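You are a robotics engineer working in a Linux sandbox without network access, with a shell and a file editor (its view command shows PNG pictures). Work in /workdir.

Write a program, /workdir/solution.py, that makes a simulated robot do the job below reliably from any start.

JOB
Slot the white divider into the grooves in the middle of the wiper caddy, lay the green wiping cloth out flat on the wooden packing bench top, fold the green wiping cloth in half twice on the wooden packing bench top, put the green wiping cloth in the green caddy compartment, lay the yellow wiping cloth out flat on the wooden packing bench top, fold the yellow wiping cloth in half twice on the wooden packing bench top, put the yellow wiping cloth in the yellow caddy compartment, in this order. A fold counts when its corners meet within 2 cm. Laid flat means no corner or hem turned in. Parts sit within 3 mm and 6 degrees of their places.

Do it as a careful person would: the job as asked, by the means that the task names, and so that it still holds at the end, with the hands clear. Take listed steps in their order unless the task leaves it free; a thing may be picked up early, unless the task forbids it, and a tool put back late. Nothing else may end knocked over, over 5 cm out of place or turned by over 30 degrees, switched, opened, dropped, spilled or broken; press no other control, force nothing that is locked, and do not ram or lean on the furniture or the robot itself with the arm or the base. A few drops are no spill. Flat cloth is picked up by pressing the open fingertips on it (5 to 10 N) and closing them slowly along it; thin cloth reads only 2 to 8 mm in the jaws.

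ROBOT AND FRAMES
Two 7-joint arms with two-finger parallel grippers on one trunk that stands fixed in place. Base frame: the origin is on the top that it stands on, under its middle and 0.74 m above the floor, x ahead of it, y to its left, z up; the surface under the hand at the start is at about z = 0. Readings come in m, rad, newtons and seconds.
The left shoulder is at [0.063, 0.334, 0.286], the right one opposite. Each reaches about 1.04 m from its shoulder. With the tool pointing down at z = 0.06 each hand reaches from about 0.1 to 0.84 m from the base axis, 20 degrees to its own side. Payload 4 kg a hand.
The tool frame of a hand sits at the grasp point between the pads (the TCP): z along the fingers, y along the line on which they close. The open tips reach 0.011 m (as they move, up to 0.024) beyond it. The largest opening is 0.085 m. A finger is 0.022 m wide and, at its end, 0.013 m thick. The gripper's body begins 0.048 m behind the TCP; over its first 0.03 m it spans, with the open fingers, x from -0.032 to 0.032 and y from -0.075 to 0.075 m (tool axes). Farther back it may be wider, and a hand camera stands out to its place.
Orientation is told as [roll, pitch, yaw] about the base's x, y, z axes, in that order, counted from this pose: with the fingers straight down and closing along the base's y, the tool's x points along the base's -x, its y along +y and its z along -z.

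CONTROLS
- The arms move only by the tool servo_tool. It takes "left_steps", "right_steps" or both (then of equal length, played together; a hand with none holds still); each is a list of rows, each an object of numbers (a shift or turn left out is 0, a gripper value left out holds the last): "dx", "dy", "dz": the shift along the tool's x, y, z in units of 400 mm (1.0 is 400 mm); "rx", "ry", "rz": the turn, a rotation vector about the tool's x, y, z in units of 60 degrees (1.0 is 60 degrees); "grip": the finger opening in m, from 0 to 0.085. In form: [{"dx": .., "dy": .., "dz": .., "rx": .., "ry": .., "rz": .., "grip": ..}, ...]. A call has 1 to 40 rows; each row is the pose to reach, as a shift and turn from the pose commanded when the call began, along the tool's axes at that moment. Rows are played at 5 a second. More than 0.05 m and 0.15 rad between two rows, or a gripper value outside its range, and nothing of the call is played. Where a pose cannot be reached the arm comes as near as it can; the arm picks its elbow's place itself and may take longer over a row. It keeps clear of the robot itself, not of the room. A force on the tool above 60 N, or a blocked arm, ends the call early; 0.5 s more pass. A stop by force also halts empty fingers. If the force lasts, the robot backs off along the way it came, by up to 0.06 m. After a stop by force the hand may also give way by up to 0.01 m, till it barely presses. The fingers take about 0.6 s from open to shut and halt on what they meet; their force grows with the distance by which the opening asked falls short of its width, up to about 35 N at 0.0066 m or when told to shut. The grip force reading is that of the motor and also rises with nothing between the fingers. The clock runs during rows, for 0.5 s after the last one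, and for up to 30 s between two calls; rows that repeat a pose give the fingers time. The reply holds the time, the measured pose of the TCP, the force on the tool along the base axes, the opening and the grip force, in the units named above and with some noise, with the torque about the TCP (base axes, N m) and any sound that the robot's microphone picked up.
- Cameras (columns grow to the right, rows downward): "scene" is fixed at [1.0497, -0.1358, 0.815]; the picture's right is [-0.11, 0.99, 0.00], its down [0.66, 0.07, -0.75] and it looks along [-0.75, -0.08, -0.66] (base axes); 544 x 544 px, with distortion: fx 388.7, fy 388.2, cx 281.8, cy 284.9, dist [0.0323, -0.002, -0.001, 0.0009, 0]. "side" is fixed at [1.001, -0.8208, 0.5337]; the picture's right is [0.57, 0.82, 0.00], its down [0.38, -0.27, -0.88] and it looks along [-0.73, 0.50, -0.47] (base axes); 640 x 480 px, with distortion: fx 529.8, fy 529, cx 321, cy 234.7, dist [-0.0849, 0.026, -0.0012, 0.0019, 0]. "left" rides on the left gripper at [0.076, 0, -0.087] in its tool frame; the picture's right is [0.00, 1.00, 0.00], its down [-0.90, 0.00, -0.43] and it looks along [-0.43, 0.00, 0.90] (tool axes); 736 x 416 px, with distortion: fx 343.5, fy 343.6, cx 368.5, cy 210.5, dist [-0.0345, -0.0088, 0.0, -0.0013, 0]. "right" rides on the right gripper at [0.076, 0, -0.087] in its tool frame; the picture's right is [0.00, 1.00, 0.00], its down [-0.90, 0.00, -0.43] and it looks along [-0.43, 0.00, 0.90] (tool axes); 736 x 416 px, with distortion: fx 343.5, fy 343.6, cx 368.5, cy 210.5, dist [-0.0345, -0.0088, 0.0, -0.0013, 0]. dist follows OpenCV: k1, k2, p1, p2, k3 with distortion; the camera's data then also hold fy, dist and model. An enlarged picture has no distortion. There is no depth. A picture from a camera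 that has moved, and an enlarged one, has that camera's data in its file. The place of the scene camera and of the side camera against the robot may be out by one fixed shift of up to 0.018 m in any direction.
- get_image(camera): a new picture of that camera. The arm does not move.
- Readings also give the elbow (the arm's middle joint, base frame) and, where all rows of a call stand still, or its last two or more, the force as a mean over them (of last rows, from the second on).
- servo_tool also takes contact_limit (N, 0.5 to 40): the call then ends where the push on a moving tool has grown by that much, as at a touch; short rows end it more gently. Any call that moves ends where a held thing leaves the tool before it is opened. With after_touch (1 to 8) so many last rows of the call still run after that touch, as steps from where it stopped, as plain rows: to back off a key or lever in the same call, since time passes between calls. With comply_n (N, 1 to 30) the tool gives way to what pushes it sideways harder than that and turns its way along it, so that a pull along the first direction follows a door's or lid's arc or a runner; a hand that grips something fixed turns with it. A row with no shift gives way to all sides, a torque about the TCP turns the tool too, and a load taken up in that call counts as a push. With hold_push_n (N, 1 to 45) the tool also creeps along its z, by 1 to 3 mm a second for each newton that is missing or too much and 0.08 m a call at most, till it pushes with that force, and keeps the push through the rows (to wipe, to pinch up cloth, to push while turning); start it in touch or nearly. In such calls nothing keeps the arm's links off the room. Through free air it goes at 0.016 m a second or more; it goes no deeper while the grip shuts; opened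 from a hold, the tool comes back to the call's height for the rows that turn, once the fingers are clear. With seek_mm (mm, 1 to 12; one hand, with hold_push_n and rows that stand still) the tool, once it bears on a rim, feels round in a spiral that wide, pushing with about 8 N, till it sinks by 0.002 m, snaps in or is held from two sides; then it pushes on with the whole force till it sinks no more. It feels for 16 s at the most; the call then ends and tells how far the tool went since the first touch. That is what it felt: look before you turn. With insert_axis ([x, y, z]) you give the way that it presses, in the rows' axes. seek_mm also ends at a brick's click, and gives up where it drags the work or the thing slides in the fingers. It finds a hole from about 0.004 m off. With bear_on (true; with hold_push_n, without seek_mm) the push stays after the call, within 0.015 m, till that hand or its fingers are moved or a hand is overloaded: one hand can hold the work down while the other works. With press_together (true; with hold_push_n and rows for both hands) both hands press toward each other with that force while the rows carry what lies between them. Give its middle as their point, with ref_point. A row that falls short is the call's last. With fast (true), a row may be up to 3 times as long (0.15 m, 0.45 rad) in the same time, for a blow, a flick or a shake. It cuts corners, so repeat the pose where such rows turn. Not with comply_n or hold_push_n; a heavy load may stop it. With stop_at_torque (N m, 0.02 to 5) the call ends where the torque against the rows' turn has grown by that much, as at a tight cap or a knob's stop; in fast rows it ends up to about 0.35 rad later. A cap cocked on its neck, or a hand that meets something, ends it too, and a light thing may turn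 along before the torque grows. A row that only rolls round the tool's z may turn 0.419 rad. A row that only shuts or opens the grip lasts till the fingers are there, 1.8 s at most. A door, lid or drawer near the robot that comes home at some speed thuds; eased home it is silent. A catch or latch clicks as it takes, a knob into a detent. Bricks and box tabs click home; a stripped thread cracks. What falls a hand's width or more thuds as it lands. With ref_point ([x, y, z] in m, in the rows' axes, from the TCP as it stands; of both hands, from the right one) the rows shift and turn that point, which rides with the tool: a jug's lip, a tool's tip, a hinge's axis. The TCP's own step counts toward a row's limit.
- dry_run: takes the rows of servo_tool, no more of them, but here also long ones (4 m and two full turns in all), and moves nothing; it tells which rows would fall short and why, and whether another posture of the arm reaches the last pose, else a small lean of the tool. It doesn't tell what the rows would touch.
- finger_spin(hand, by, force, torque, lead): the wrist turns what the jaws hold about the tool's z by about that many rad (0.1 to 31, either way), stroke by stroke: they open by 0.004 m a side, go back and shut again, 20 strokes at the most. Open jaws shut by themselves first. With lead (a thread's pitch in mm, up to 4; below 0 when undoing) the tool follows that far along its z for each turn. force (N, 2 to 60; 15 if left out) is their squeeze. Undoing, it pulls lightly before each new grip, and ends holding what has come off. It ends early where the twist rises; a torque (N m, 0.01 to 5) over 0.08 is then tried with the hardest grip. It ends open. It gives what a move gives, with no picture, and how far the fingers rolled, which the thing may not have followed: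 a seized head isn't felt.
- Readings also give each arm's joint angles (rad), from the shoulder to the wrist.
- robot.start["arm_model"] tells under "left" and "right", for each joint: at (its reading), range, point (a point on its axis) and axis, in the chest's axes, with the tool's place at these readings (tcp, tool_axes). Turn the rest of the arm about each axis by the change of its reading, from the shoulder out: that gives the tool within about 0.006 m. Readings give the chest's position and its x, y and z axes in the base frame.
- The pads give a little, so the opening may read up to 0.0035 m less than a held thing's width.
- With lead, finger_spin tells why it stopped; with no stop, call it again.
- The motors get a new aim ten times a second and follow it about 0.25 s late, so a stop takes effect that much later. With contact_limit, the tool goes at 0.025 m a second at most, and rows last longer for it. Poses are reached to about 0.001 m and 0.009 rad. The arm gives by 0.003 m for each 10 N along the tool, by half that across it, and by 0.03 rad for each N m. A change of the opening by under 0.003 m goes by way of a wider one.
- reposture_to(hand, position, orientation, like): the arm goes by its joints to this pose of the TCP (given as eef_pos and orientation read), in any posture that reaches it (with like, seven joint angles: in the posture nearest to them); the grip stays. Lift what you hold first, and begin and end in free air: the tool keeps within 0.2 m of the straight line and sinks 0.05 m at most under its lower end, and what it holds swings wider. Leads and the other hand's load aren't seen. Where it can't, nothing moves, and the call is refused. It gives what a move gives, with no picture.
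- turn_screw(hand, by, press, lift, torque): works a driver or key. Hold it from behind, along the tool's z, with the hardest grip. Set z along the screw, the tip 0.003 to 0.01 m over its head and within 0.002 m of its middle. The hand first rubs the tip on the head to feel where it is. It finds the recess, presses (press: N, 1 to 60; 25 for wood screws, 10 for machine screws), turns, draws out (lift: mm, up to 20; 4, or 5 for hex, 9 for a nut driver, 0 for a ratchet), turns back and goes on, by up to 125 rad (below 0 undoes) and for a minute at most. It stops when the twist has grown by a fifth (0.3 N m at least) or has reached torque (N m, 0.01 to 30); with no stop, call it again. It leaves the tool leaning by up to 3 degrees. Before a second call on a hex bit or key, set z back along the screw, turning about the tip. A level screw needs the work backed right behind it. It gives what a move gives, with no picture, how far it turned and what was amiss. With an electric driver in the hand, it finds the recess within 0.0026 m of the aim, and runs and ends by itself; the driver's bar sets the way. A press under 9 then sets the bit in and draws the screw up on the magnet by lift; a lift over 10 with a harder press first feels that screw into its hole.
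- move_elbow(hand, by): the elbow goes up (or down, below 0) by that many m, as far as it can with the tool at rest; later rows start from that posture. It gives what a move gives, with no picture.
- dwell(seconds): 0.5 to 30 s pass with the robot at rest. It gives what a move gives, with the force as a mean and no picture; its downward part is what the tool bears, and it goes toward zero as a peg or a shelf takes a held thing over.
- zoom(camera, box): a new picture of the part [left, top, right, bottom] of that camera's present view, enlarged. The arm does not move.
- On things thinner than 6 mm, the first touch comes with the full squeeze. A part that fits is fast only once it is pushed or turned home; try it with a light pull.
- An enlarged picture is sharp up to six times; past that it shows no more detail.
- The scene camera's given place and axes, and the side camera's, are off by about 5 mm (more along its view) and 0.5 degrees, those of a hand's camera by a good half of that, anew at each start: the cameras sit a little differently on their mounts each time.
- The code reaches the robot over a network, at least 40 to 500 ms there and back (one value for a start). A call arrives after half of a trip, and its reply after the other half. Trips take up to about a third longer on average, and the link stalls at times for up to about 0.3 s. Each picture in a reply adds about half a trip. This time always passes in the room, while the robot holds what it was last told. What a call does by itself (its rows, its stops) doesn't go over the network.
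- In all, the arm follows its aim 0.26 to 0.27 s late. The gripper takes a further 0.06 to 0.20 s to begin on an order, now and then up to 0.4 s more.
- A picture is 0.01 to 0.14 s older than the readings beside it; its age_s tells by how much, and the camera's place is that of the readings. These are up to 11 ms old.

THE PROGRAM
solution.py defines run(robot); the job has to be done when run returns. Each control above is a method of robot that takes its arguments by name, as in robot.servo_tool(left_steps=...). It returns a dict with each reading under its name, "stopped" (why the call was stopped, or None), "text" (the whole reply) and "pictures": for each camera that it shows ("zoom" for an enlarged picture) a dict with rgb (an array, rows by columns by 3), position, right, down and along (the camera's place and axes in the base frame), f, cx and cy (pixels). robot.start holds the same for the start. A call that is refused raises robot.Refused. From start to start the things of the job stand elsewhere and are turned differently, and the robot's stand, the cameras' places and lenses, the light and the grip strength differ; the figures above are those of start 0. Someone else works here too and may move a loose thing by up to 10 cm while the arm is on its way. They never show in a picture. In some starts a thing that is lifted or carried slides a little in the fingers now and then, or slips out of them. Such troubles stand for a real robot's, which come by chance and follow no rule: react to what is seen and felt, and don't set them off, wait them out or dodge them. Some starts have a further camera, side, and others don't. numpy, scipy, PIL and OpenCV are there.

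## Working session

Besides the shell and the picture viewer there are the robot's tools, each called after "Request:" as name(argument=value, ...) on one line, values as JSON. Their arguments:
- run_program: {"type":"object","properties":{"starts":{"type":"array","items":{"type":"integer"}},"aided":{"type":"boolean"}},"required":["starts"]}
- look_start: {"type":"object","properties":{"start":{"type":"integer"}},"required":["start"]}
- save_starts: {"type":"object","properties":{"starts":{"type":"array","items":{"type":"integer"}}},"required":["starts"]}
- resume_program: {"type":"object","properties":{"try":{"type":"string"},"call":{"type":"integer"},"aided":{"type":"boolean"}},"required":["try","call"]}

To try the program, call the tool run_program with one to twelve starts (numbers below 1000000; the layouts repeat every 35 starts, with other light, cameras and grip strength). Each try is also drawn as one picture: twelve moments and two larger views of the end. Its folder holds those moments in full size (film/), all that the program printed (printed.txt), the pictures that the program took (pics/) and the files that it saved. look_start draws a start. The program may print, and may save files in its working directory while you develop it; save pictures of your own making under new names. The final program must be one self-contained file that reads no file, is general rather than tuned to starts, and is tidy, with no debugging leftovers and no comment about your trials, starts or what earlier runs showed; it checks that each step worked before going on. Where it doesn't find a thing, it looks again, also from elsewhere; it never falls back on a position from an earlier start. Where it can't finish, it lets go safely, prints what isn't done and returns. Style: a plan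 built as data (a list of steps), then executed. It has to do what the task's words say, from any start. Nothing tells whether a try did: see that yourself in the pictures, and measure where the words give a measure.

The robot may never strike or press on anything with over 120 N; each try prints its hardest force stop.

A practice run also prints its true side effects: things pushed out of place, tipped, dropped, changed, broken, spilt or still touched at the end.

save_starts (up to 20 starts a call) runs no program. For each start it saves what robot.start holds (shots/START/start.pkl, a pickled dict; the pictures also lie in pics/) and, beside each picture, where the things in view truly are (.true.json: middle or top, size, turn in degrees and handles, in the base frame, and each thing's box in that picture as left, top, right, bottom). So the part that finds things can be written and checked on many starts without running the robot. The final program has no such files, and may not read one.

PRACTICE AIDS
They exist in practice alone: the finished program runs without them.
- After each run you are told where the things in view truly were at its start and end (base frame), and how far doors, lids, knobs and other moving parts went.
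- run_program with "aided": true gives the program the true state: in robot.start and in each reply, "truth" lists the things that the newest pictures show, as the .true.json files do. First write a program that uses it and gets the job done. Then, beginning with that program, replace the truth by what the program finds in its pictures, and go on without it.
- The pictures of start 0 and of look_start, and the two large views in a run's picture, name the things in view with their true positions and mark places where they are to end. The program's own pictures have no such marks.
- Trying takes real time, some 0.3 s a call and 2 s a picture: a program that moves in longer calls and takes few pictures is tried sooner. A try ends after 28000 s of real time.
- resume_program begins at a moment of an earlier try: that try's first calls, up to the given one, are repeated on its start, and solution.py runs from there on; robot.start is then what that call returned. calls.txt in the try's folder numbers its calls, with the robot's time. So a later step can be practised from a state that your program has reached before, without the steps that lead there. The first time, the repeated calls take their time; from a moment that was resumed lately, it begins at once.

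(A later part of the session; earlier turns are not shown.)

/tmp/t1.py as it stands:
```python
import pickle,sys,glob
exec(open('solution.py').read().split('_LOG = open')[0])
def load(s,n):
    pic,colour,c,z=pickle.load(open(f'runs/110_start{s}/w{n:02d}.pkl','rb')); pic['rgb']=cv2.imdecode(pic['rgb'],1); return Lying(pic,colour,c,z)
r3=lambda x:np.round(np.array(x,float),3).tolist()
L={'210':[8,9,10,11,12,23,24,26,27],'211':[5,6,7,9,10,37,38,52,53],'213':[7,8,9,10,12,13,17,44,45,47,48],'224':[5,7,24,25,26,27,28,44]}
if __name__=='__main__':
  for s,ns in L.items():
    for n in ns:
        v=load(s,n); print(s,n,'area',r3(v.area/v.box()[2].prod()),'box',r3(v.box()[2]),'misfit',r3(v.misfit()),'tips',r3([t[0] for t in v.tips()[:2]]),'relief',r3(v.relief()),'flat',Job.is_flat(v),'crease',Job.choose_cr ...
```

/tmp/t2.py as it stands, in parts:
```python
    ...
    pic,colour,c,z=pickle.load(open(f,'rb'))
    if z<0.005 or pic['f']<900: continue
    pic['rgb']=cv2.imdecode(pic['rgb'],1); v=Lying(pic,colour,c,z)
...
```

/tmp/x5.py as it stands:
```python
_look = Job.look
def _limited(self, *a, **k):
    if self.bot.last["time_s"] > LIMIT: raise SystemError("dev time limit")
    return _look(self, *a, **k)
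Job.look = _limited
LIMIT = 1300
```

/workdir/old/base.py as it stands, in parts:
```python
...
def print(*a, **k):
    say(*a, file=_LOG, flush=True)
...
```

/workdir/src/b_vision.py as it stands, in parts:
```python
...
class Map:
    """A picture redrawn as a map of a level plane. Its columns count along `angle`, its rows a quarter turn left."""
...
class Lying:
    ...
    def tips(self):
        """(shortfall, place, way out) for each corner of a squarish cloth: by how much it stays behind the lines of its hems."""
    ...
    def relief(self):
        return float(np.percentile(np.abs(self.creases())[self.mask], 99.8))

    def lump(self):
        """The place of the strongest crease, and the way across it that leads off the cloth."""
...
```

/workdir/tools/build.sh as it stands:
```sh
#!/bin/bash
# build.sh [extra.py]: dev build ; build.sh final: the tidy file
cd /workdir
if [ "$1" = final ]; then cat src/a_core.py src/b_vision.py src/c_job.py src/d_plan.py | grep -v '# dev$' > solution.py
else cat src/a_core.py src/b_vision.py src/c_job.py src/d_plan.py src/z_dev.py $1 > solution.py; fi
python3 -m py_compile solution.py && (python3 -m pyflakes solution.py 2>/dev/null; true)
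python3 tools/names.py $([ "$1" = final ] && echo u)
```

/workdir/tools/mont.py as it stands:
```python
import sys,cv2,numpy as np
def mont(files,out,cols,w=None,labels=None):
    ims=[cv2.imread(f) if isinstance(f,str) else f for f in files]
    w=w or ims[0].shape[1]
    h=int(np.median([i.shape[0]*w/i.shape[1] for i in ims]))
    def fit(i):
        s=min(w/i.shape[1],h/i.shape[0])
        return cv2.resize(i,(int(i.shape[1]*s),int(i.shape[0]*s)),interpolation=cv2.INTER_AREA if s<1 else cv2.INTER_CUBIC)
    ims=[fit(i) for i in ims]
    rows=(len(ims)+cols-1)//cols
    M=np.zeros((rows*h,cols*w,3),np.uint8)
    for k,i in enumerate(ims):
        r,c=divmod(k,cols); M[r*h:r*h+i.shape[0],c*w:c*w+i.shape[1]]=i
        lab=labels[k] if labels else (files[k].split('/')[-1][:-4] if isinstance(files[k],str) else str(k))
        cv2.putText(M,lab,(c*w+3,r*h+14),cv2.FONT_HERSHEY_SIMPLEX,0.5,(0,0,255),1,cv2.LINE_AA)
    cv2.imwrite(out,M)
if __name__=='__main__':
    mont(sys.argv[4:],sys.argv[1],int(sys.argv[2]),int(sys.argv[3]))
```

```bash
cd /workdir; tools/build.sh /tmp/x5.py; sed -i "s/pic\['f'\]<900/pic['f']<0/" /tmp/t2.py; python3 /tmp/t2.py | awk '{print $1,$2,$3,$4}' | head -70; python3 /tmp/t1.py
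```

```text
undefined set() set()
runs/105_start8/w05.pkl 641.2 (416, 736,
runs/105_start8/w08.pkl 641.2 (416, 736,
runs/105_start8/w10.pkl 641.2 (416, 736,
runs/105_start8/w12.pkl 641.2 (416, 736,
runs/105_start8/w17.pkl 641.2 (416, 736,
runs/106_start102/w09.pkl 641.2 (416, 736,
runs/106_start102/w12.pkl 484.1 (416, 736,
runs/106_start102/w15.pkl 641.2 (416, 736,
runs/107_start8/w07.pkl 641.2 (416, 736,
runs/107_start8/w10.pkl 484.1 (416, 736,
runs/108_start8/w06.pkl 641.2 (416, 736,
runs/108_start8/w09.pkl 484.1 (416, 736,
runs/108_start8/w12.pkl 484.1 (416, 736,
runs/108_start8/w14.pkl 484.1 (416, 736,
runs/108_start8/w17.pkl 641.2 (416, 736,
runs/109_start8/w06.pkl 641.2 (416, 736,
runs/109_start8/w09.pkl 484.1 (416, 736,
runs/109_start8/w12.pkl 641.2 (416, 736,
runs/110_start210/w31.pkl 641.2 (416, 736,
runs/110_start210/w34.pkl 484.1 (416, 736,
runs/110_start210/w37.pkl 641.2 (416, 736,
runs/110_start211/w14.pkl 641.2 (416, 736,
runs/110_start211/w17.pkl 484.1 (416, 736,
runs/110_start211/w19.pkl 484.1 (416, 736,
runs/110_start211/w22.pkl 484.1 (416, 736,
runs/110_start211/w24.pkl 484.1 (416, 736,
runs/110_start211/w27.pkl 484.1 (416, 736,
runs/110_start211/w29.pkl 484.1 (416, 736,
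runs/110_start211/w42.pkl 641.2 (416, 736,
runs/110_start213/w21.pkl 641.2 (416, 736,
runs/110_start213/w24.pkl 484.1 (416, 736,
runs/110_start213/w27.pkl 484.1 (416, 736,
runs/110_start213/w29.pkl 484.1 (416, 736,
runs/110_start213/w32.pkl 484.1 (416, 736,
runs/110_start213/w34.pkl 484.1 (416, 736,
runs/110_start213/w37.pkl 484.1 (416, 736,
runs/110_start213/w52.pkl 641.2 (416, 736,
runs/110_start213/w55.pkl 484.1 (416, 736,
runs/110_start213/w58.pkl 484.1 (416, 736,
runs/110_start213/w60.pkl 484.1 (416, 736,
runs/110_start213/w63.pkl 484.1 (416, 736,
runs/110_start213/w65.pkl 484.1 (416, 736,
runs/110_start213/w68.pkl 484.1 (416, 736,
runs/110_start224/w14.pkl 641.2 (416, 736,
runs/110_start224/w32.pkl 641.2 (416, 736,
runs/110_start224/w35.pkl 484.1 (416, 736,
runs/110_start224/w38.pkl 641.2 (416, 736,
runs/110_start224/w48.pkl 641.2 (416, 736,
runs/110_start224/w51.pkl 484.1 (416, 736,
runs/110_start224/w54.pkl 641.2 (416, 736,
runs/112_start8/w06.pkl 641.2 (416, 736,
runs/112_start8/w09.pkl 484.1 (416, 736,
runs/112_start8/w20.pkl 484.1 (416, 736,
runs/112_start8/w22.pkl 484.1 (416, 736,
210 8 area 0.998 box [0.273, 0.272] misfit [0.009, 0.012] tips [0.01, 0.003] relief 0.15 flat False crease True c [0.396, 0.171]
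210 9 area 0.998 box [0.274, 0.271] misfit [0.01, 0.014] tips [0.017, 0.003] relief 0.081 flat False crease False c [0.397, 0.184]
210 10 area 0.993 box [0.274, 0.272] misfit [0.011, 0.013] tips [0.008, 0.003] relief 0.185 flat False crease True c [0.41, 0.178]
210 11 area 0.997 box [0.273, 0.274] misfit [0.006, 0.007] tips [0.012, 0.003] relief 0.124 flat False crease True c [0.446, 0.209]
210 12 area 0.982 box [0.262, 0.273] misfit [0.02, 0.016] tips [0.009, 0.004] relief 0.405 flat False crease True c [0.453, 0.22]
210 23 area 0.987 box [0.271, 0.27] misfit [0.012, 0.016] tips [0.011, 0.002] relief 0.199 flat False crease True c [0.413, 0.178]
210 24 area 0.988 box [0.271, 0.273] misfit [0.014, 0.017] tips [0.002, 0.001] relief 0.226 flat False crease True c [0.448, 0.21]
210 26 area 0.99 box [0.273, 0.272] misfit [0.01, 0.012] tips [0.008, 0.004] relief 0.139 flat False crease True c [0.405, 0.18]
210 27 area 0.999 box [0.273, 0.273] misfit [0.004, 0.006] tips [0.003, 0.003] relief 0.084 flat True crease False c [0.412, 0.171]
211 5 area 0.967 box [0.273, 0.274] misfit [0.017, 0.02] tips [0.016, 0.002] relief 0.421 flat False crease True c [0.4, 0.185]
211 6 area 0.99 box [0.282, 0.277] misfit [0.01, 0.012] tips [0.004, 0.002] relief 0.208 flat False crease False c [0.347, 0.147]
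211 7 area 0.959 box [0.278, 0.278] misfit [0.035, 0.048] tips [0.005, 0.004] relief 0.262 flat False crease False c [0.421, 0.174]
211 9 area 0.979 box [0.271, 0.278] misfit [0.015, 0.012] tips [0.006, 0.005] relief 0.675 flat False crease True c [0.404, 0.171]
211 10 area 0.997 box [0.28, 0.279] misfit [0.007, 0.007] tips [0.006, 0.005] relief 0.12 flat True crease False c [0.373, 0.164]
211 37 area 0.988 box [0.279, 0.271] misfit [0.011, 0.008] tips [0.007, 0.002] relief 0.208 flat False crease True c [0.403, 0.197]
211 38 area 0.999 box [0.28, 0.282] misfit [0.004, 0.005] tips [0.003, 0.001] relief 0.088 flat True crease False c [0.403, 0.188]
211 52 area 0.959 box [0.274, 0.274] misfit [0.024, 0.02] tips [0.013, 0.009] relief 0.417 flat False crease False c [0.401, 0.185]
211 53 area 0.986 box [0.279, 0.277] misfit [0.011, 0.013] tips [0.009, 0.004] relief 0.272 flat False crease True c [0.424, 0.192]
213 7 area 0.998 box [0.277, 0.276] misfit [0.015, 0.019] tips [0.007, 0.002] relief 0.125 flat False crease False c [0.395, 0.173]
213 8 area 0.968 box [0.258, 0.275] misfit [0.023, 0.016] tips [0.009, 0.006] relief 0.745 flat False crease True c [0.404, 0.215]
213 9 area 0.974 box [0.263, 0.274] misfit [0.017, 0.01] tips [0.007, 0.006] relief 0.594 flat False crease True c [0.353, 0.216]
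213 10 area 0.974 box [0.259, 0.277] misfit [0.017, 0.011] tips [0.014, 0.007] relief 0.661 flat False crease True c [0.303, 0.202]
213 12 area 0.972 box [0.269, 0.273] misfit [0.012, 0.011] tips [0.007, 0.003] relief 0.441 flat False crease True c [0.263, 0.148]
213 13 area 0.991 box [0.277, 0.274] misfit [0.008, 0.009] tips [0.002, 0.002] relief 0.14 flat True crease False c [0.243, 0.153]
213 17 area 1.0 box [0.272, 0.278] misfit [0.005, 0.005] tips [0.002, 0.001] relief 0.273 flat True crease True c [0.423, 0.19]
213 44 area 0.984 box [0.276, 0.274] misfit [0.017, 0.022] tips [0.003, 0.003] relief 0.243 flat False crease True c [0.441, 0.202]
213 45 area 0.991 box [0.272, 0.276] misfit [0.011, 0.013] tips [0.003, 0.002] relief 0.278 flat False crease True c [0.449, 0.215]
213 47 area 0.989 box [0.275, 0.275] misfit [0.011, 0.013] tips [0.004, 0.003] relief 0.184 flat False crease False c [0.416, 0.178]
213 48 area 1.0 box [0.276, 0.277] misfit [0.006, 0.007] tips [0.003, 0.002] relief 0.109 flat True crease False c [0.408, 0.187]
224 5 area 0.987 box [0.27, 0.277] misfit [0.008, 0.011] tips [0.004, 0.002] relief 0.358 flat False crease False c [0.404, 0.016]
224 7 area 0.999 box [0.276, 0.277] misfit [0.004, 0.005] tips [0.003, 0.003] relief 0.121 flat True crease False c [0.392, 0.066]
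224 24 area 0.984 box [0.266, 0.275] misfit [0.012, 0.012] tips [0.004, 0.003] relief 0.397 flat False crease True c [0.409, 0.059]
224 25 area 0.996 box [0.273, 0.275] misfit [0.006, 0.007] tips [0.007, 0.004] relief 0.229 flat False crease True c [0.369, 0.069]
224 26 area 0.974 box [0.273, 0.273] misfit [0.018, 0.01] tips [0.005, 0.003] relief 0.398 flat False crease True c [0.419, 0.045]
224 27 area 0.987 box [0.274, 0.275] misfit [0.014, 0.007] tips [0.004, 0.004] relief 0.22 flat False crease True c [0.372, 0.037]
224 28 area 1.002 box [0.278, 0.276] misfit [0.004, 0.006] tips [0.004, 0.002] relief 0.081 flat True crease False c [0.412, 0.046]
224 44 area 0.985 box [0.274, 0.275] misfit [0.008, 0.01] tips [0.003, 0.002] relief 0.189 flat True crease False c [0.413, 0.038]
```

```bash
cd /workdir; cat tools/show.sh; cat runs/110_start224/log.txt | cut -c1-170 | head -150
```

```text
#!/bin/bash
# usage: show.sh NNN [width] [cols] [starts regex] [tag regex]: montage of the v*.png of run NNN
cd /workdir
python3 - "$1" "${2:-200}" "${3:-8}" "${4:-.*}" "${5:-.*}" <<'PY'
import sys,glob,re; sys.path.insert(0,'tools')
from mont import mont
F=[];Lb=[]
for d in sorted(glob.glob(f'runs/{sys.argv[1]}_start*'),key=lambda d:int(d.split('start')[1])):
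    if not re.fullmatch(sys.argv[4],d.split('start')[1]): continue
    for f in sorted(glob.glob(d+'/v[0-9]*.png'),key=lambda f:int(f.split('/v')[-1].split('_')[0])):
        t=f.split('/')[-1][1:-4]
        if re.fullmatch(sys.argv[5],t.split('_')[1]) or re.fullmatch(sys.argv[5],t.split('_')[0]): F.append(f);Lb.append(d.split('start')[1]+':'+t)
mont(F,'view/a.png',int(sys.argv[3]),int(sys.argv[2]),Lb)
PY
[0] STEP find the caddy and the cloths
[25]   !right p=[0.343, 0.247, 0.28] miss=0.022 0.05 f=[-0.4, 0.2, 1.2] gap=0.0851 q=[0.77, 0.76, -0.72, 0.93, 0.41, 1.37, 0.21] None
[34] settle left [-3.0, -0.8, -1.7, 1.1, -0.8, 1.8, 0.5] [-0.5, 0.4, 0.0, 1.1, 0.0, 1.6, 0.7] [-0.1, 0.5, 0.6, 1.2, -0.2, 1.6, 0.1]
[36] settle right [0.8, 0.8, -0.7, 0.9, 0.4, 1.4, 0.2] [1.1, 0.7, 0.0, 0.9, 0.0, 1.5, 0.3] [1.1, 0.7, 0.0, 0.9, -0.1, 1.3, 0.5]
[36] caddy [0.345, 0.315] 0.001 edge 0.568 [0.4, 0.04] 0.964 bias {'left': [-0.003, 0.006, 0.001], 'right': [-0.001, 0.003, 0.001]}
[36] STEP slot the divider into the caddy
[44] divider [0.3209, 0.5288, 108.3241, 0.1766, 0.0157]
[66] in [0.345, 0.317, 0.02] [0.4, 0.1, -1.2]
[72] in wiggled [0.344, 0.317, 0.02] [0.3, 1.2, 1.1]
[85] FAILED the divider did not go down in its grooves
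[90] STEP find the caddy and the cloths
[111] caddy [0.344, 0.316] 0.001 edge 0.57 [0.402, 0.041] 0.964 bias {'left': [-0.003, 0.006, 0.001], 'right': [-0.001, 0.003, 0.001]}
[111] STEP slot the divider into the caddy
[120] divider [0.3208, 0.5293, 108.3563, 0.177, 0.0156]
[142] in [0.344, 0.317, 0.02] [-0.6, -0.2, -0.6]
[148] in wiggled [0.342, 0.317, 0.02] [0.1, 0.7, 0.3]
[160] FAILED the divider did not go down in its grooves
[166] STEP find the caddy and the cloths
[190] settle right [0.8, 0.8, -0.8, 0.8, 0.5, 1.4, 0.2] [1.1, 0.7, 0.0, 0.8, 0.0, 1.6, 0.3] [1.1, 0.7, -0.0, 0.9, -0.1, 1.4, 0.5]
[190] caddy [0.342, 0.318] -0.002 edge 0.569 [0.401, 0.043] 0.964 bias {'left': [-0.003, 0.006, 0.001], 'right': [-0.001, 0.003, 0.001]}
[190] STEP slot the divider into the caddy
[198] divider [0.3214, 0.5292, 108.7964, 0.1766, 0.0157]
[219] in [0.343, 0.32, 0.017] [0.3, -0.1, 0.6]
[227] settle left [-1.5, 0.6, -1.6, 2.0, 0.4, 1.2, 1.3] [-0.4, 0.1, 0.0, 2.0, 0.0, 1.0, 1.4] [-0.8, 0.1, -0.5, 2.0, -0.2, 1.1, 2.0]
[227] seated [-0.0004, -0.0, 0.0024, -0.0006]
[227] STEP lay the green cloth out flat
[232] look 1 g area 0.330 at [0.406, -0.254] flaws [1.5, 5.3, 6.9, 10.4] hems [21.3] box [0.222, 0.139] misfit [0.045, 0.046] relief 0.96
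[232] PICK flaw 1.694 right
[242] pinch [('r', [0.501, -0.199, 0.002], [0.005, 0.007], 0.002)]
[265] look 2 g area 0.491 at [0.363, 0.024] flaws [1.7, 4.8, 6.2] hems [8.5] box [0.314, 0.149] misfit [0.059, 0.077] relief 0.48
[265] RELAY cost 8.352 span 0.261 turn -1.747 way -1.0
[281] pinch [('l', [0.303, -0.001, 0.003], [0.007, 0.005], 0.0056), ('r', [0.509, 0.034, 0.002], [0.004, 0.003], 0.0019)]
[299] spread [(-0.002, 12.6), (-0.003, 5.4)]
[305] look 3 g area 0.554 at [0.363, 0.075] flaws [1.1, 2.6, 14.1] hems [3.4] box [0.261, 0.184] misfit [0.055, 0.078] relief 0.60
[305] RELAY cost 5.038 span 0.274 turn 0.926 way 1.0
[321] pinch [('l', [0.479, 0.104, 0.002], [-0.004, 0.002], 0.0034), ('r', [0.289, -0.042, 0.002], [0.003, 0.004], 0.0024)]
[338] spread [(-0.003, 5.5), (-0.003, 4.8)]
[344] look 4 g area 0.930 at [0.431, 0.046] flaws [1.7, 2.1, 5.5, 5.6] hems [3.5] box [0.273, 0.269] misfit [0.036, 0.051] relief 0.36
[344] RELAY cost 6.314 span 0.254 turn 1.552 way -1.0
[359] pinch [('l', [0.543, 0.15, 0.002], [0.011, 0.001], 0.0058), ('r', [0.313, 0.148, 0.002], [0.004, 0.002], 0.0016)]
[374] spread [(-0.004, 10.5), (-0.003, 5.0)]
[379] look 5 g area 0.985 at [0.404, 0.016] flaws [0.8, 1.3, 2.2, 4.0] hems [1.9] box [0.27, 0.278] misfit [0.008, 0.011] relief 0.35
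[379] RELAY cost 2.366 span 0.263 turn 1.719 way -1.0
[394] pinch [('l', [0.543, 0.105, 0.002], [0.004, 0.001], 0.0065), ('r', [0.311, 0.14, 0.002], [0.002, -0.0], 0.0023)]
[396]   !left p=[0.543, 0.106, 0.049] miss=0.294 1.71 f=[1.3, -1.7, 5.1] gap=0.0001 q=[0.27, 0.79, -0.28, 1.51, 0.26, 0.87, -0.48] stopped in row 4 (left hand): the held 
[396]   !right p=[0.31, 0.14, 0.048] miss=0.344 1.72 f=[1.2, 1.4, 3.2] gap=0.0023 q=[1.23, 0.78, 0.26, 1.53, -0.25, 0.86, -0.95] stopped in row 4 (left hand): the held th
[396] TROUBLE stopped in row 4 (left hand): the held thing left the tool; the commanded pose is now the measured one
[408] look 6 g area 0.873 at [0.404, 0.036] flaws [1.3, 2.9, 3.2, 8.5] hems [3.0] box [0.264, 0.27] misfit [0.033, 0.043] relief 0.45
[408] RELAY cost 4.078 span 0.241 turn -1.363 way -1.0
[420] pinch [('l', [0.295, -0.037, 0.002], [0.005, -0.001], 0.0025), ('r', [0.499, -0.08, 0.002], [0.003, 0.005], 0.0025)]
[435] spread [(-0.003, 7.3), (-0.003, 6.5)]
[443] settle right [1.4, 0.3, 0.6, 1.3, 0.0, 1.5, -0.9] [1.1, 0.3, 0.0, 1.3, 0.0, 1.6, -0.9] [1.1, 0.3, 0.1, 1.3, 0.2, 1.5, -1.0]
[443] look 7 g area 1.019 at [0.392, 0.066] flaws [1.2, 1.6, 2.1, 2.1] hems [2.6] box [0.277, 0.277] misfit [0.004, 0.005] relief 0.12
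[443] FLAT
[443] STEP fold the green cloth in half
[460] pinch [('l', [0.521, 0.068, 0.002], [0.011, -0.003], 0.0025), ('r', [0.267, 0.063, 0.002], [-0.0, 0.001], 0.0024)]
[473] look 8 g area 0.513 at [0.423, 0.089] flaws [1.1, 2.4, 2.5, 2.9] hems [2.8] box [0.278, 0.137] misfit [0.006, 0.003] relief 0.11
[473] FOLD 1 extra [0.001, -0.001] overhang 0.0 gap 0.008 misfit [0.006, 0.003] relief 0.111
[473] STEP fold the green cloth in half again
[473] EDGE 0.569 0.569 off [-0.029, -0.003] 0.0 droop 0.0
[485] look 9 g area 0.507 at [0.451, 0.092] flaws [1.0, 2.2, 2.8, 2.8] hems [2.8] box [0.274, 0.138] misfit [0.007, 0.003] relief 0.16
[485] EDGE 0.569 0.569 off [-0.0, -0.001] -0.009 droop 0.004
[498] scooped 0.0095 41.9 [-0.2, -0.9, -0.2] lean 0.53
[510] look 11 g area 0.483 at [0.453, 0.092] flaws [1.1, 2.6, 4.6, 5.1] hems [2.6] box [0.261, 0.138] misfit [0.007, 0.005] relief 0.35
[510] EDGE 0.569 0.569 off [0.008, -0.001] 0.016 droop 0.017
[521] look 12 g area 0.497 at [0.45, 0.091] flaws [1.4, 2.4, 3.3, 3.7] hems [2.9] box [0.268, 0.138] misfit [0.005, 0.004] relief 0.26
[521] EDGE 0.569 0.569 off [0.002, -0.001] 0.009 droop 0.01
[534] scooped 0.0027 21.3 [0.2, 0.3, 2.5] lean 0.54
[539] placed 0.0027 0.116 [0.455, 0.091] 0.009
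[549] look 14 g area 0.261 at [0.384, 0.09] flaws [1.9, 3.0, 3.8, 4.6] hems [7.6] box [0.145, 0.138] misfit [0.013, 0.012] relief 0.69
[549] FOLD 2 extra [0.006, -0.001] overhang 0.009 gap 0.024 misfit [0.013, 0.012] relief 0.688
[549] FAILED the corners do not meet
[557] STEP lay the green cloth out flat
[561] look 17 g area 0.263 at [0.384, 0.089] flaws [2.1, 3.2, 3.9, 8.4] hems [6.2] box [0.145, 0.139] misfit [0.012, 0.011] relief 0.66
[561] RELAY cost 6.042 span 0.134 turn -1.547 way -1.0
[577] pinch [('l', [0.333, 0.051, 0.005], [0.264, -0.008], 0.0052), ('r', [0.425, 0.051, 0.006], [-0.264, 0.021], 0.006)]
[596] spread [(-0.001, 6.0), (0.001, 14.1)]
[601] look 18 g area 0.331 at [0.334, 0.007] flaws [2.4, 4.2, 5.4, 7.0] hems [8.3] box [0.136, 0.215] misfit [0.04, 0.054] relief 0.57
[601] RELAY cost 9.267 span 0.174 turn -0.402 way 1.0
[612] pinch [('l', [0.343, 0.085, 0.003], [0.0, -0.002], 0.0025), ('r', [0.402, -0.052, 0.003], [-0.062, 0.103], 0.0087)]
[629] spread [(-0.002, 6.5), (-0.001, 8.2)]
[635] look 19 g area 0.341 at [0.47, 0.041] flaws [1.8, 5.1, 6.2, 7.5] hems [7.8] box [0.154, 0.204] misfit [0.046, 0.064] relief 0.44
[635] RELAY cost 7.173 span 0.19 turn -0.358 way -1.0
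[647] pinch [('l', [0.417, 0.12, 0.003], [0.007, -0.016], 0.0021), ('r', [0.463, -0.009, 0.008], [-0.123, 0.138], 0.0035)]
[664] spread [(-0.003, 6.7), (-0.002, 12.3)]
[670] look 20 g area 0.326 at [0.309, 0.011] flaws [3.7, 3.8, 5.8, 6.4] hems [] box [0.154, 0.202] misfit [0.049, 0.066] relief 0.67
[670] PICK flaw 1.471 right
[679] pinch [('r', [0.335, 0.082, 0.003], [0.003, 0.007], 0.0031)]
[701] look 21 g area 0.409 at [0.323, 0.017] flaws [1.4, 9.6, 10.0, 11.9] hems [5.1] box [0.271, 0.131] misfit [0.044, 0.056] relief 0.65
[701] RELAY cost 5.022 span 0.188 turn 1.87 way -1.0
[719] pinch [('l', [0.449, 0.016, 0.002], [0.006, -0.009], 0.002), ('r', [0.296, 0.066, 0.003], [0.075, -0.021], 0.0045)]
[738] spread [(-0.003, 6.8), (-0.003, 8.5)]
[743] look 22 g area 0.534 at [0.346, -0.002] flaws [5.0, 5.4] hems [8.5] box [0.213, 0.247] misfit [0.067, 0.085] relief 0.47
[743] RELAY cost 11.273 span 0.182 turn 0.12 way -1.0
[763] pinch [('l', [0.295, 0.116, 0.002], [0.002, 0.001], 0.0021), ('r', [0.28, -0.025, 0.003], [0.006, 0.204], 0.0051)]
[781] spread [(-0.003, 7.7), (-0.002, 6.2)]
[786] look 23 g area 0.944 at [0.385, 0.005] flaws [1.3, 1.4, 4.1, 6.3] hems [3.1] box [0.278, 0.271] misfit [0.045, 0.063] relief 0.42
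[786] RELAY cost 2.769 span 0.242 turn 1.542 way -1.0
[802] pinch [('l', [0.47, 0.108, 0.002], [0.002, 0.003], 0.0049), ('r', [0.256, 0.102, 0.002], [-0.0, 0.006], 0.0022)]
[818] spread [(-0.004, 16.6), (-0.002, 5.0)]
[822] look 24 g area 0.958 at [0.409, 0.059] flaws [1.0, 1.6, 2.3, 3.7] hems [2.2] box [0.266, 0.275] misfit [0.013, 0.012] relief 0.40
[822] IRON left [-0.998, 0.07] 0.08
[831] spread [(-0.01, 6.0)]
[838] settle left [-0.2, 0.5, 0.5, 1.2, -0.2, 1.5, 0.0] [-0.5, 0.4, 0.0, 1.2, 0.0, 1.5, 0.0] [-0.4, 0.4, 0.1, 1.2, -0.1, 1.5, -0.1]
[838] look 25 g area 0.996 at [0.369, 0.069] flaws [1.5, 1.6, 2.0, 3.8] hems [2.4] box [0.273, 0.275] misfit [0.005, 0.007] relief 0.23
[838] RELAY cost 3.51 span 0.264 turn -1.7 way -1.0
[856] pinch [('l', [0.263, -0.057, 0.002], [0.004, 0.001], 0.0025), ('r', [0.502, -0.024, 0.002], [0.005, 0.003], 0.0023)]
[871] spread [(-0.003, 9.0), (-0.003, 5.3)]
[879] settle right [1.5, 0.3, 0.6, 1.3, 0.0, 1.5, -0.9] [1.0, 0.3, 0.0, 1.3, 0.0, 1.6, -0.9] [1.1, 0.3, 0.0, 1.3, 0.2, 1.5, -1.0]
[879] look 26 g area 0.970 at [0.419, 0.045] flaws [0.8, 1.2, 2.4, 2.6] hems [2.3] box [0.273, 0.274] misfit [0.018, 0.011] relief 0.40
[879] IRON left [-1.0, 0.021] 0.08
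[888] spread [(-0.01, 2.9)]
[893] look 27 g area 0.990 at [0.372, 0.037] flaws [0.9, 1.6, 2.1, 3.0] hems [2.1] box [0.274, 0.275] misfit [0.015, 0.007] relief 0.22
[893] RELAY cost 1.339 span 0.276 turn -1.403 way -1.0
[906] pinch [('l', [0.233, -0.047, 0.002], [0.009, -0.0], 0.0023), ('r', [0.479, -0.088, 0.002], [0.004, 0.003], 0.0022)]
[921] spread [(-0.003, 5.7), (-0.003, 5.4)]
[927] look 28 g area 1.024 at [0.412, 0.046] flaws [0.8, 1.0, 1.6, 2.5] hems [1.7] box [0.278, 0.276] misfit [0.004, 0.006] relief 0.08
[927] FLAT
[927] STEP fold the green cloth in half
[939] pinch [('l', [0.537, 0.043, 0.002], [0.002, 0.002], 0.0022), ('r', [0.285, 0.048, 0.002], [-0.002, 0.002], 0.0023)]
[953] look 29 g area 0.513 at [0.427, 0.088] flaws [1.8, 2.4, 2.7, 4.0] hems [3.3] box [0.278, 0.138] misfit [0.005, 0.007] relief 0.14
[953] FOLD 1 extra [0.001, -0.001] overhang 0.0 gap 0.01 misfit [0.005, 0.007] relief 0.14
[953] STEP fold the green cloth in half again
[953] EDGE 0.569 0.569 off [-0.025, -0.004] -0.004 droop 0.0
[966] look 30 g area 0.507 at [0.451, 0.091] flaws [1.9, 2.4, 2.9] hems [3.8] box [0.275, 0.139] misfit [0.008, 0.011] relief 0.20
[966] EDGE 0.569 0.569 off [-0.001, -0.001] -0.004 droop 0.004
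[978] scooped 0.003 45.1 [1.2, 0.6, 4.3] lean 0.54
[982] placed 0.0025 0.12 [0.452, 0.091] -0.004
[992] look 32 g area 0.259 at [0.38, 0.093] flaws [1.6, 2.2, 2.6, 3.2] hems [6.1] box [0.14, 0.139] misfit [0.003, 0.004] relief 0.16
[992] FOLD 2 extra [0.001, 0.0] overhang 0.0 gap 0.006 misfit [0.003, 0.004] relief 0.161
[992] STEP put the green cloth in its compartment
[1009] settle left [1.6, -0.8, 1.3, 2.1, 0.5, 1.3, 1.0] [-0.4, 0.1, 0.0, 2.1, 0.0, 1.0, 1.2] [-1.0, 0.1, -0.6, 2.1, -0.2, 1.1, 2.0]
[1009] caddy [0.342, 0.32] -0.001
[1009] EDGE 0.569 0.569 off [-0.148, 0.0] 0.0 droop 0.0
[1024] settle left [0.9, 0.8, 0.6, 1.0, -0.2, 1.6, -2.0] [0.7, 0.7, 0.0, 1.0, 0.0, 1.4, -2.0] [0.7, 0.7, 0.1, 1.0, 0.1, 1.6, -2.2]
[1024] look 35 g area 0.255 at [0.527, 0.092] flaws [1.6, 2.3, 2.8, 4.0] hems [6.0] box [0.138, 0.138] misfit [0.003, 0.005] relief 0.20
[1024] EDGE 0.569 0.569 off [0.0, 0.0] 0.0 droop 0.002
[1036] scooped 0.0042 44.6 [-0.4, -0.3, 2.4] lean 0.54
[1046] inside 0.0036 44.9 [0.2, 0.7, 4.7]
[1050] look 38 g area 0.267 at [0.433, 0.331] flaws [1.3, 1.7, 2.5, 3.0] hems [5.9] box [0.14, 0.143] misfit [0.003, 0.004] relief 0.14
[1050] FOLD 2 extra [0.002, 0.004] overhang 0.006 gap 0.01 misfit [0.003, 0.004] relief 0.141
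[1050] STOW off [-0.004, 0.011] [0.077, 0.083]
[1050] STEP lay the yellow cloth out flat
[1053] look 41 y area 0.261 at [0.152, -0.219] flaws [2.5, 7.2, 8.4, 8.9] hems [] box [0.173, 0.148] misfit [0.063, 0.066] relief 0.80
[1053] PICK flaw 2.041 right
[1067] pinch [('r', [0.128, -0.156, 0.005], [-0.139, -0.135], 0.0054)]
[1091] look 42 y area 0.479 at [0.332, 0.023] flaws [2.2, 4.5, 5.3, 13.0] hems [10.4] box [0.277, 0.16] misfit [0.041, 0.058] relief 0.70
[1091] RELAY cost 10.202 span 0.154 turn 1.18 way -1.0
[1106] pinch [('l', [0.395, 0.088, 0.003], [-0.135, -0.066], 0.0028), ('r', [0.285, 0.049, 0.004], [0.191, 0.083], 0.0058)]
[1124] spread [(-0.002, 7.8), (-0.0, 10.9)]
```

```bash
cd /workdir; sed -i "s/pic\['f'\]<0/pic['f']<600/" /tmp/t2.py; python3 /tmp/t2.py >/dev/null; python3 -c "
import cv2; im=cv2.imread('view/a.png'); print(im.shape); cv2.imwrite('view/a.png',cv2.resize(im,None,fx=0.9,fy=0.9,interpolation=cv2.INTER_AREA))"
```

```text
(2000, 2000, 3)
```

View /workdir/view/a.png

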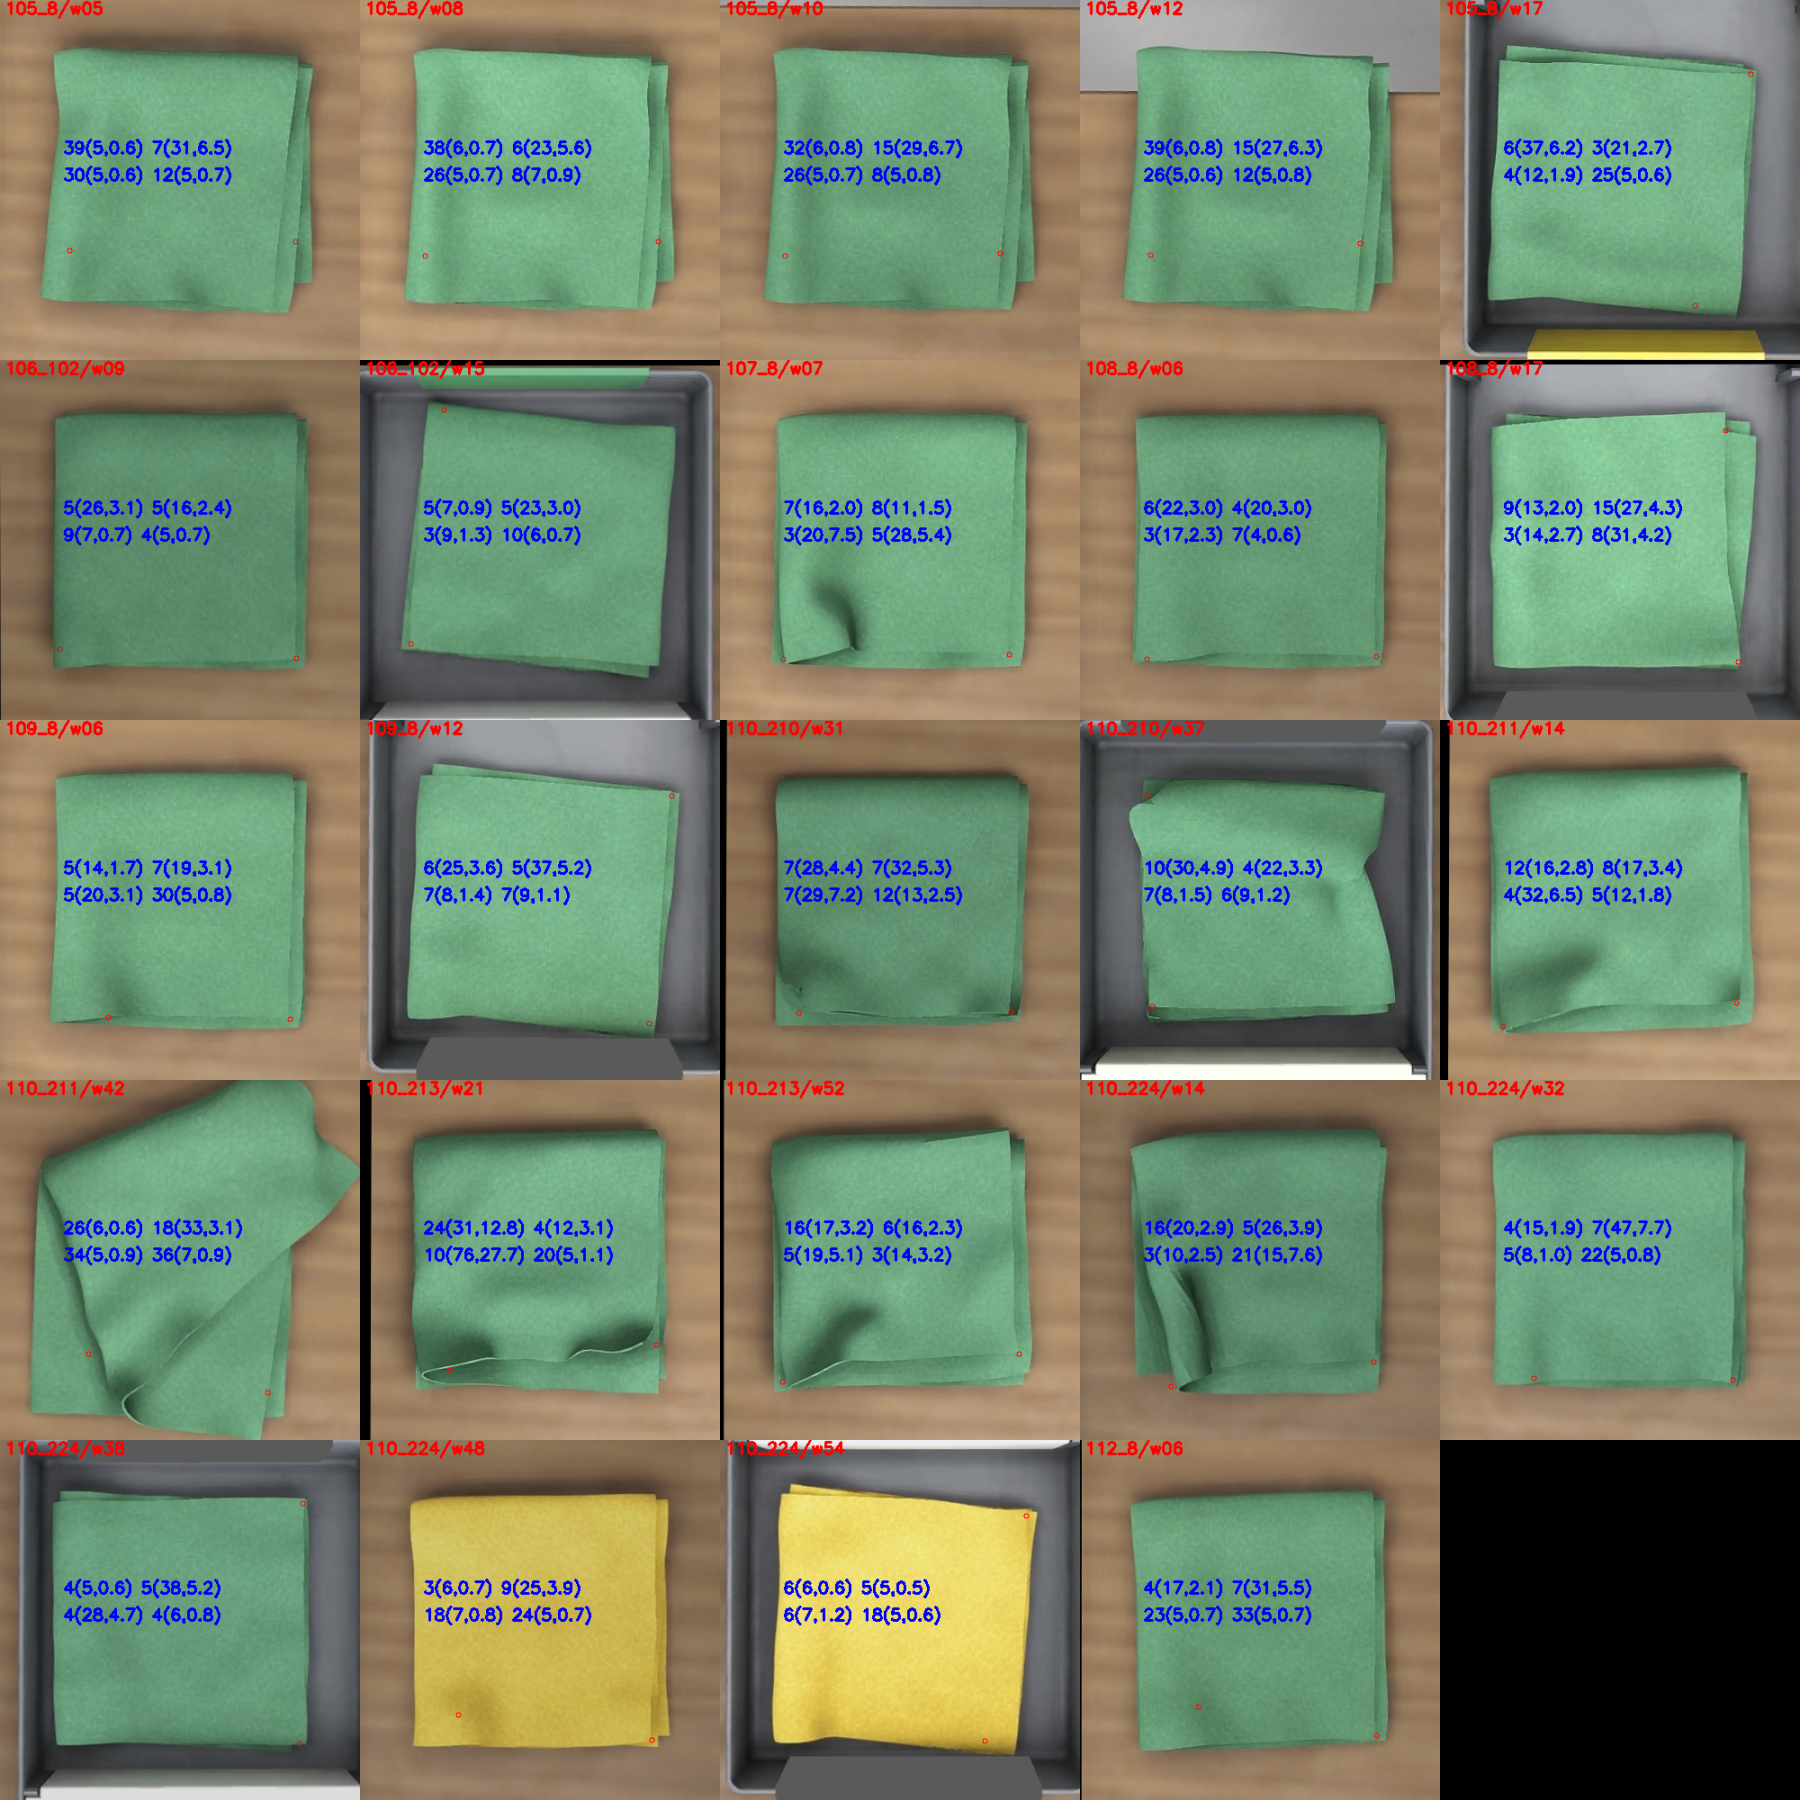

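```bash
cd /workdir; cat > /tmp/t3.py <<'E'
exec(open('/tmp/t1.py').read().split("if __name__")[0])
ims=[]
for s,ns in {'210':[8,9,10,11,12,23,24,26],'211':[5,6,37,52,53],'213':[7,8,10,44,45,47],'224':[5,24,25,26,27]}.items():
  for n in ns:
    v=load(s,n); miss,tip,out=v.tips()[0]
    big=np.ascontiguousarray(Map(v.pic,v.centre,0.002,0.16,0.001).rgb[...,::-1].transpose(1,0,2)[::-1,::-1])[:320,:320].copy()
    sm=np.ascontiguousarray(Map(v.pic,tip-0.008*out,0.002,0.025,0.0003).rgb[...,::-1].transpose(1,0,2)[::-1,::-1])[:160,:160]
    big[80:240,80:240]=sm
    P=lambda p: tuple(int(round(160 - x * 1000)) for x in (np.asarray(p)[:2] - v.centre)[::-1])
    cv2.circle(big,P(tip),12,(0,0,255),1)
    pl,w=v.lump(); cv2.arrowedLine(big,P(pl),P(pl+0.02*w),(255,0,0),1)
    cv2.putText(big,f"{s}:{n} {miss*1000:.0f} r{v.relief():.2f}",(85,95),0,0.5,(0,0,255),1); ims.append(big)
while len(ims)%6: ims.append(ims[0]*0)
cv2.imwrite('view/a.png',np.vstack([np.hstack(ims[i:i+6]) for i in range(0,len(ims),6)]))
E
python3 /tmp/t3.py; grep -h scooped runs/10[5-9]*/log.txt runs/11*/log.txt | awk '{print $3,$4}' | tr '\n' ';'
```

```text
0.011 30.5;0.0043 32.4;0.003 31.7;0.0046 31.4;0.003 32.8;0.0079 21.8;0.0028 33.1;0.0095 31.8;0.0089 31.2;0.003 32.7;0.0049 21.0;0.0029 43.7;0.0039 43.9;0.0029 24.8;0.0089 20.1;0.0084 24.0;0.0016 8.6;0.0032 23.0;0.0116 23.1;0.0109 21.5;0.0121 22.0;0.0027 22.3;0.013 21.1;0.0126 21.5;0.0119 22.3;0.0095 41.9;0.0027 21.3;0.003 45.1;0.0042 44.6;0.0027 45.0;0.0039 44.7;0.0029 32.8;a 0.0116;b 0.0089;
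```

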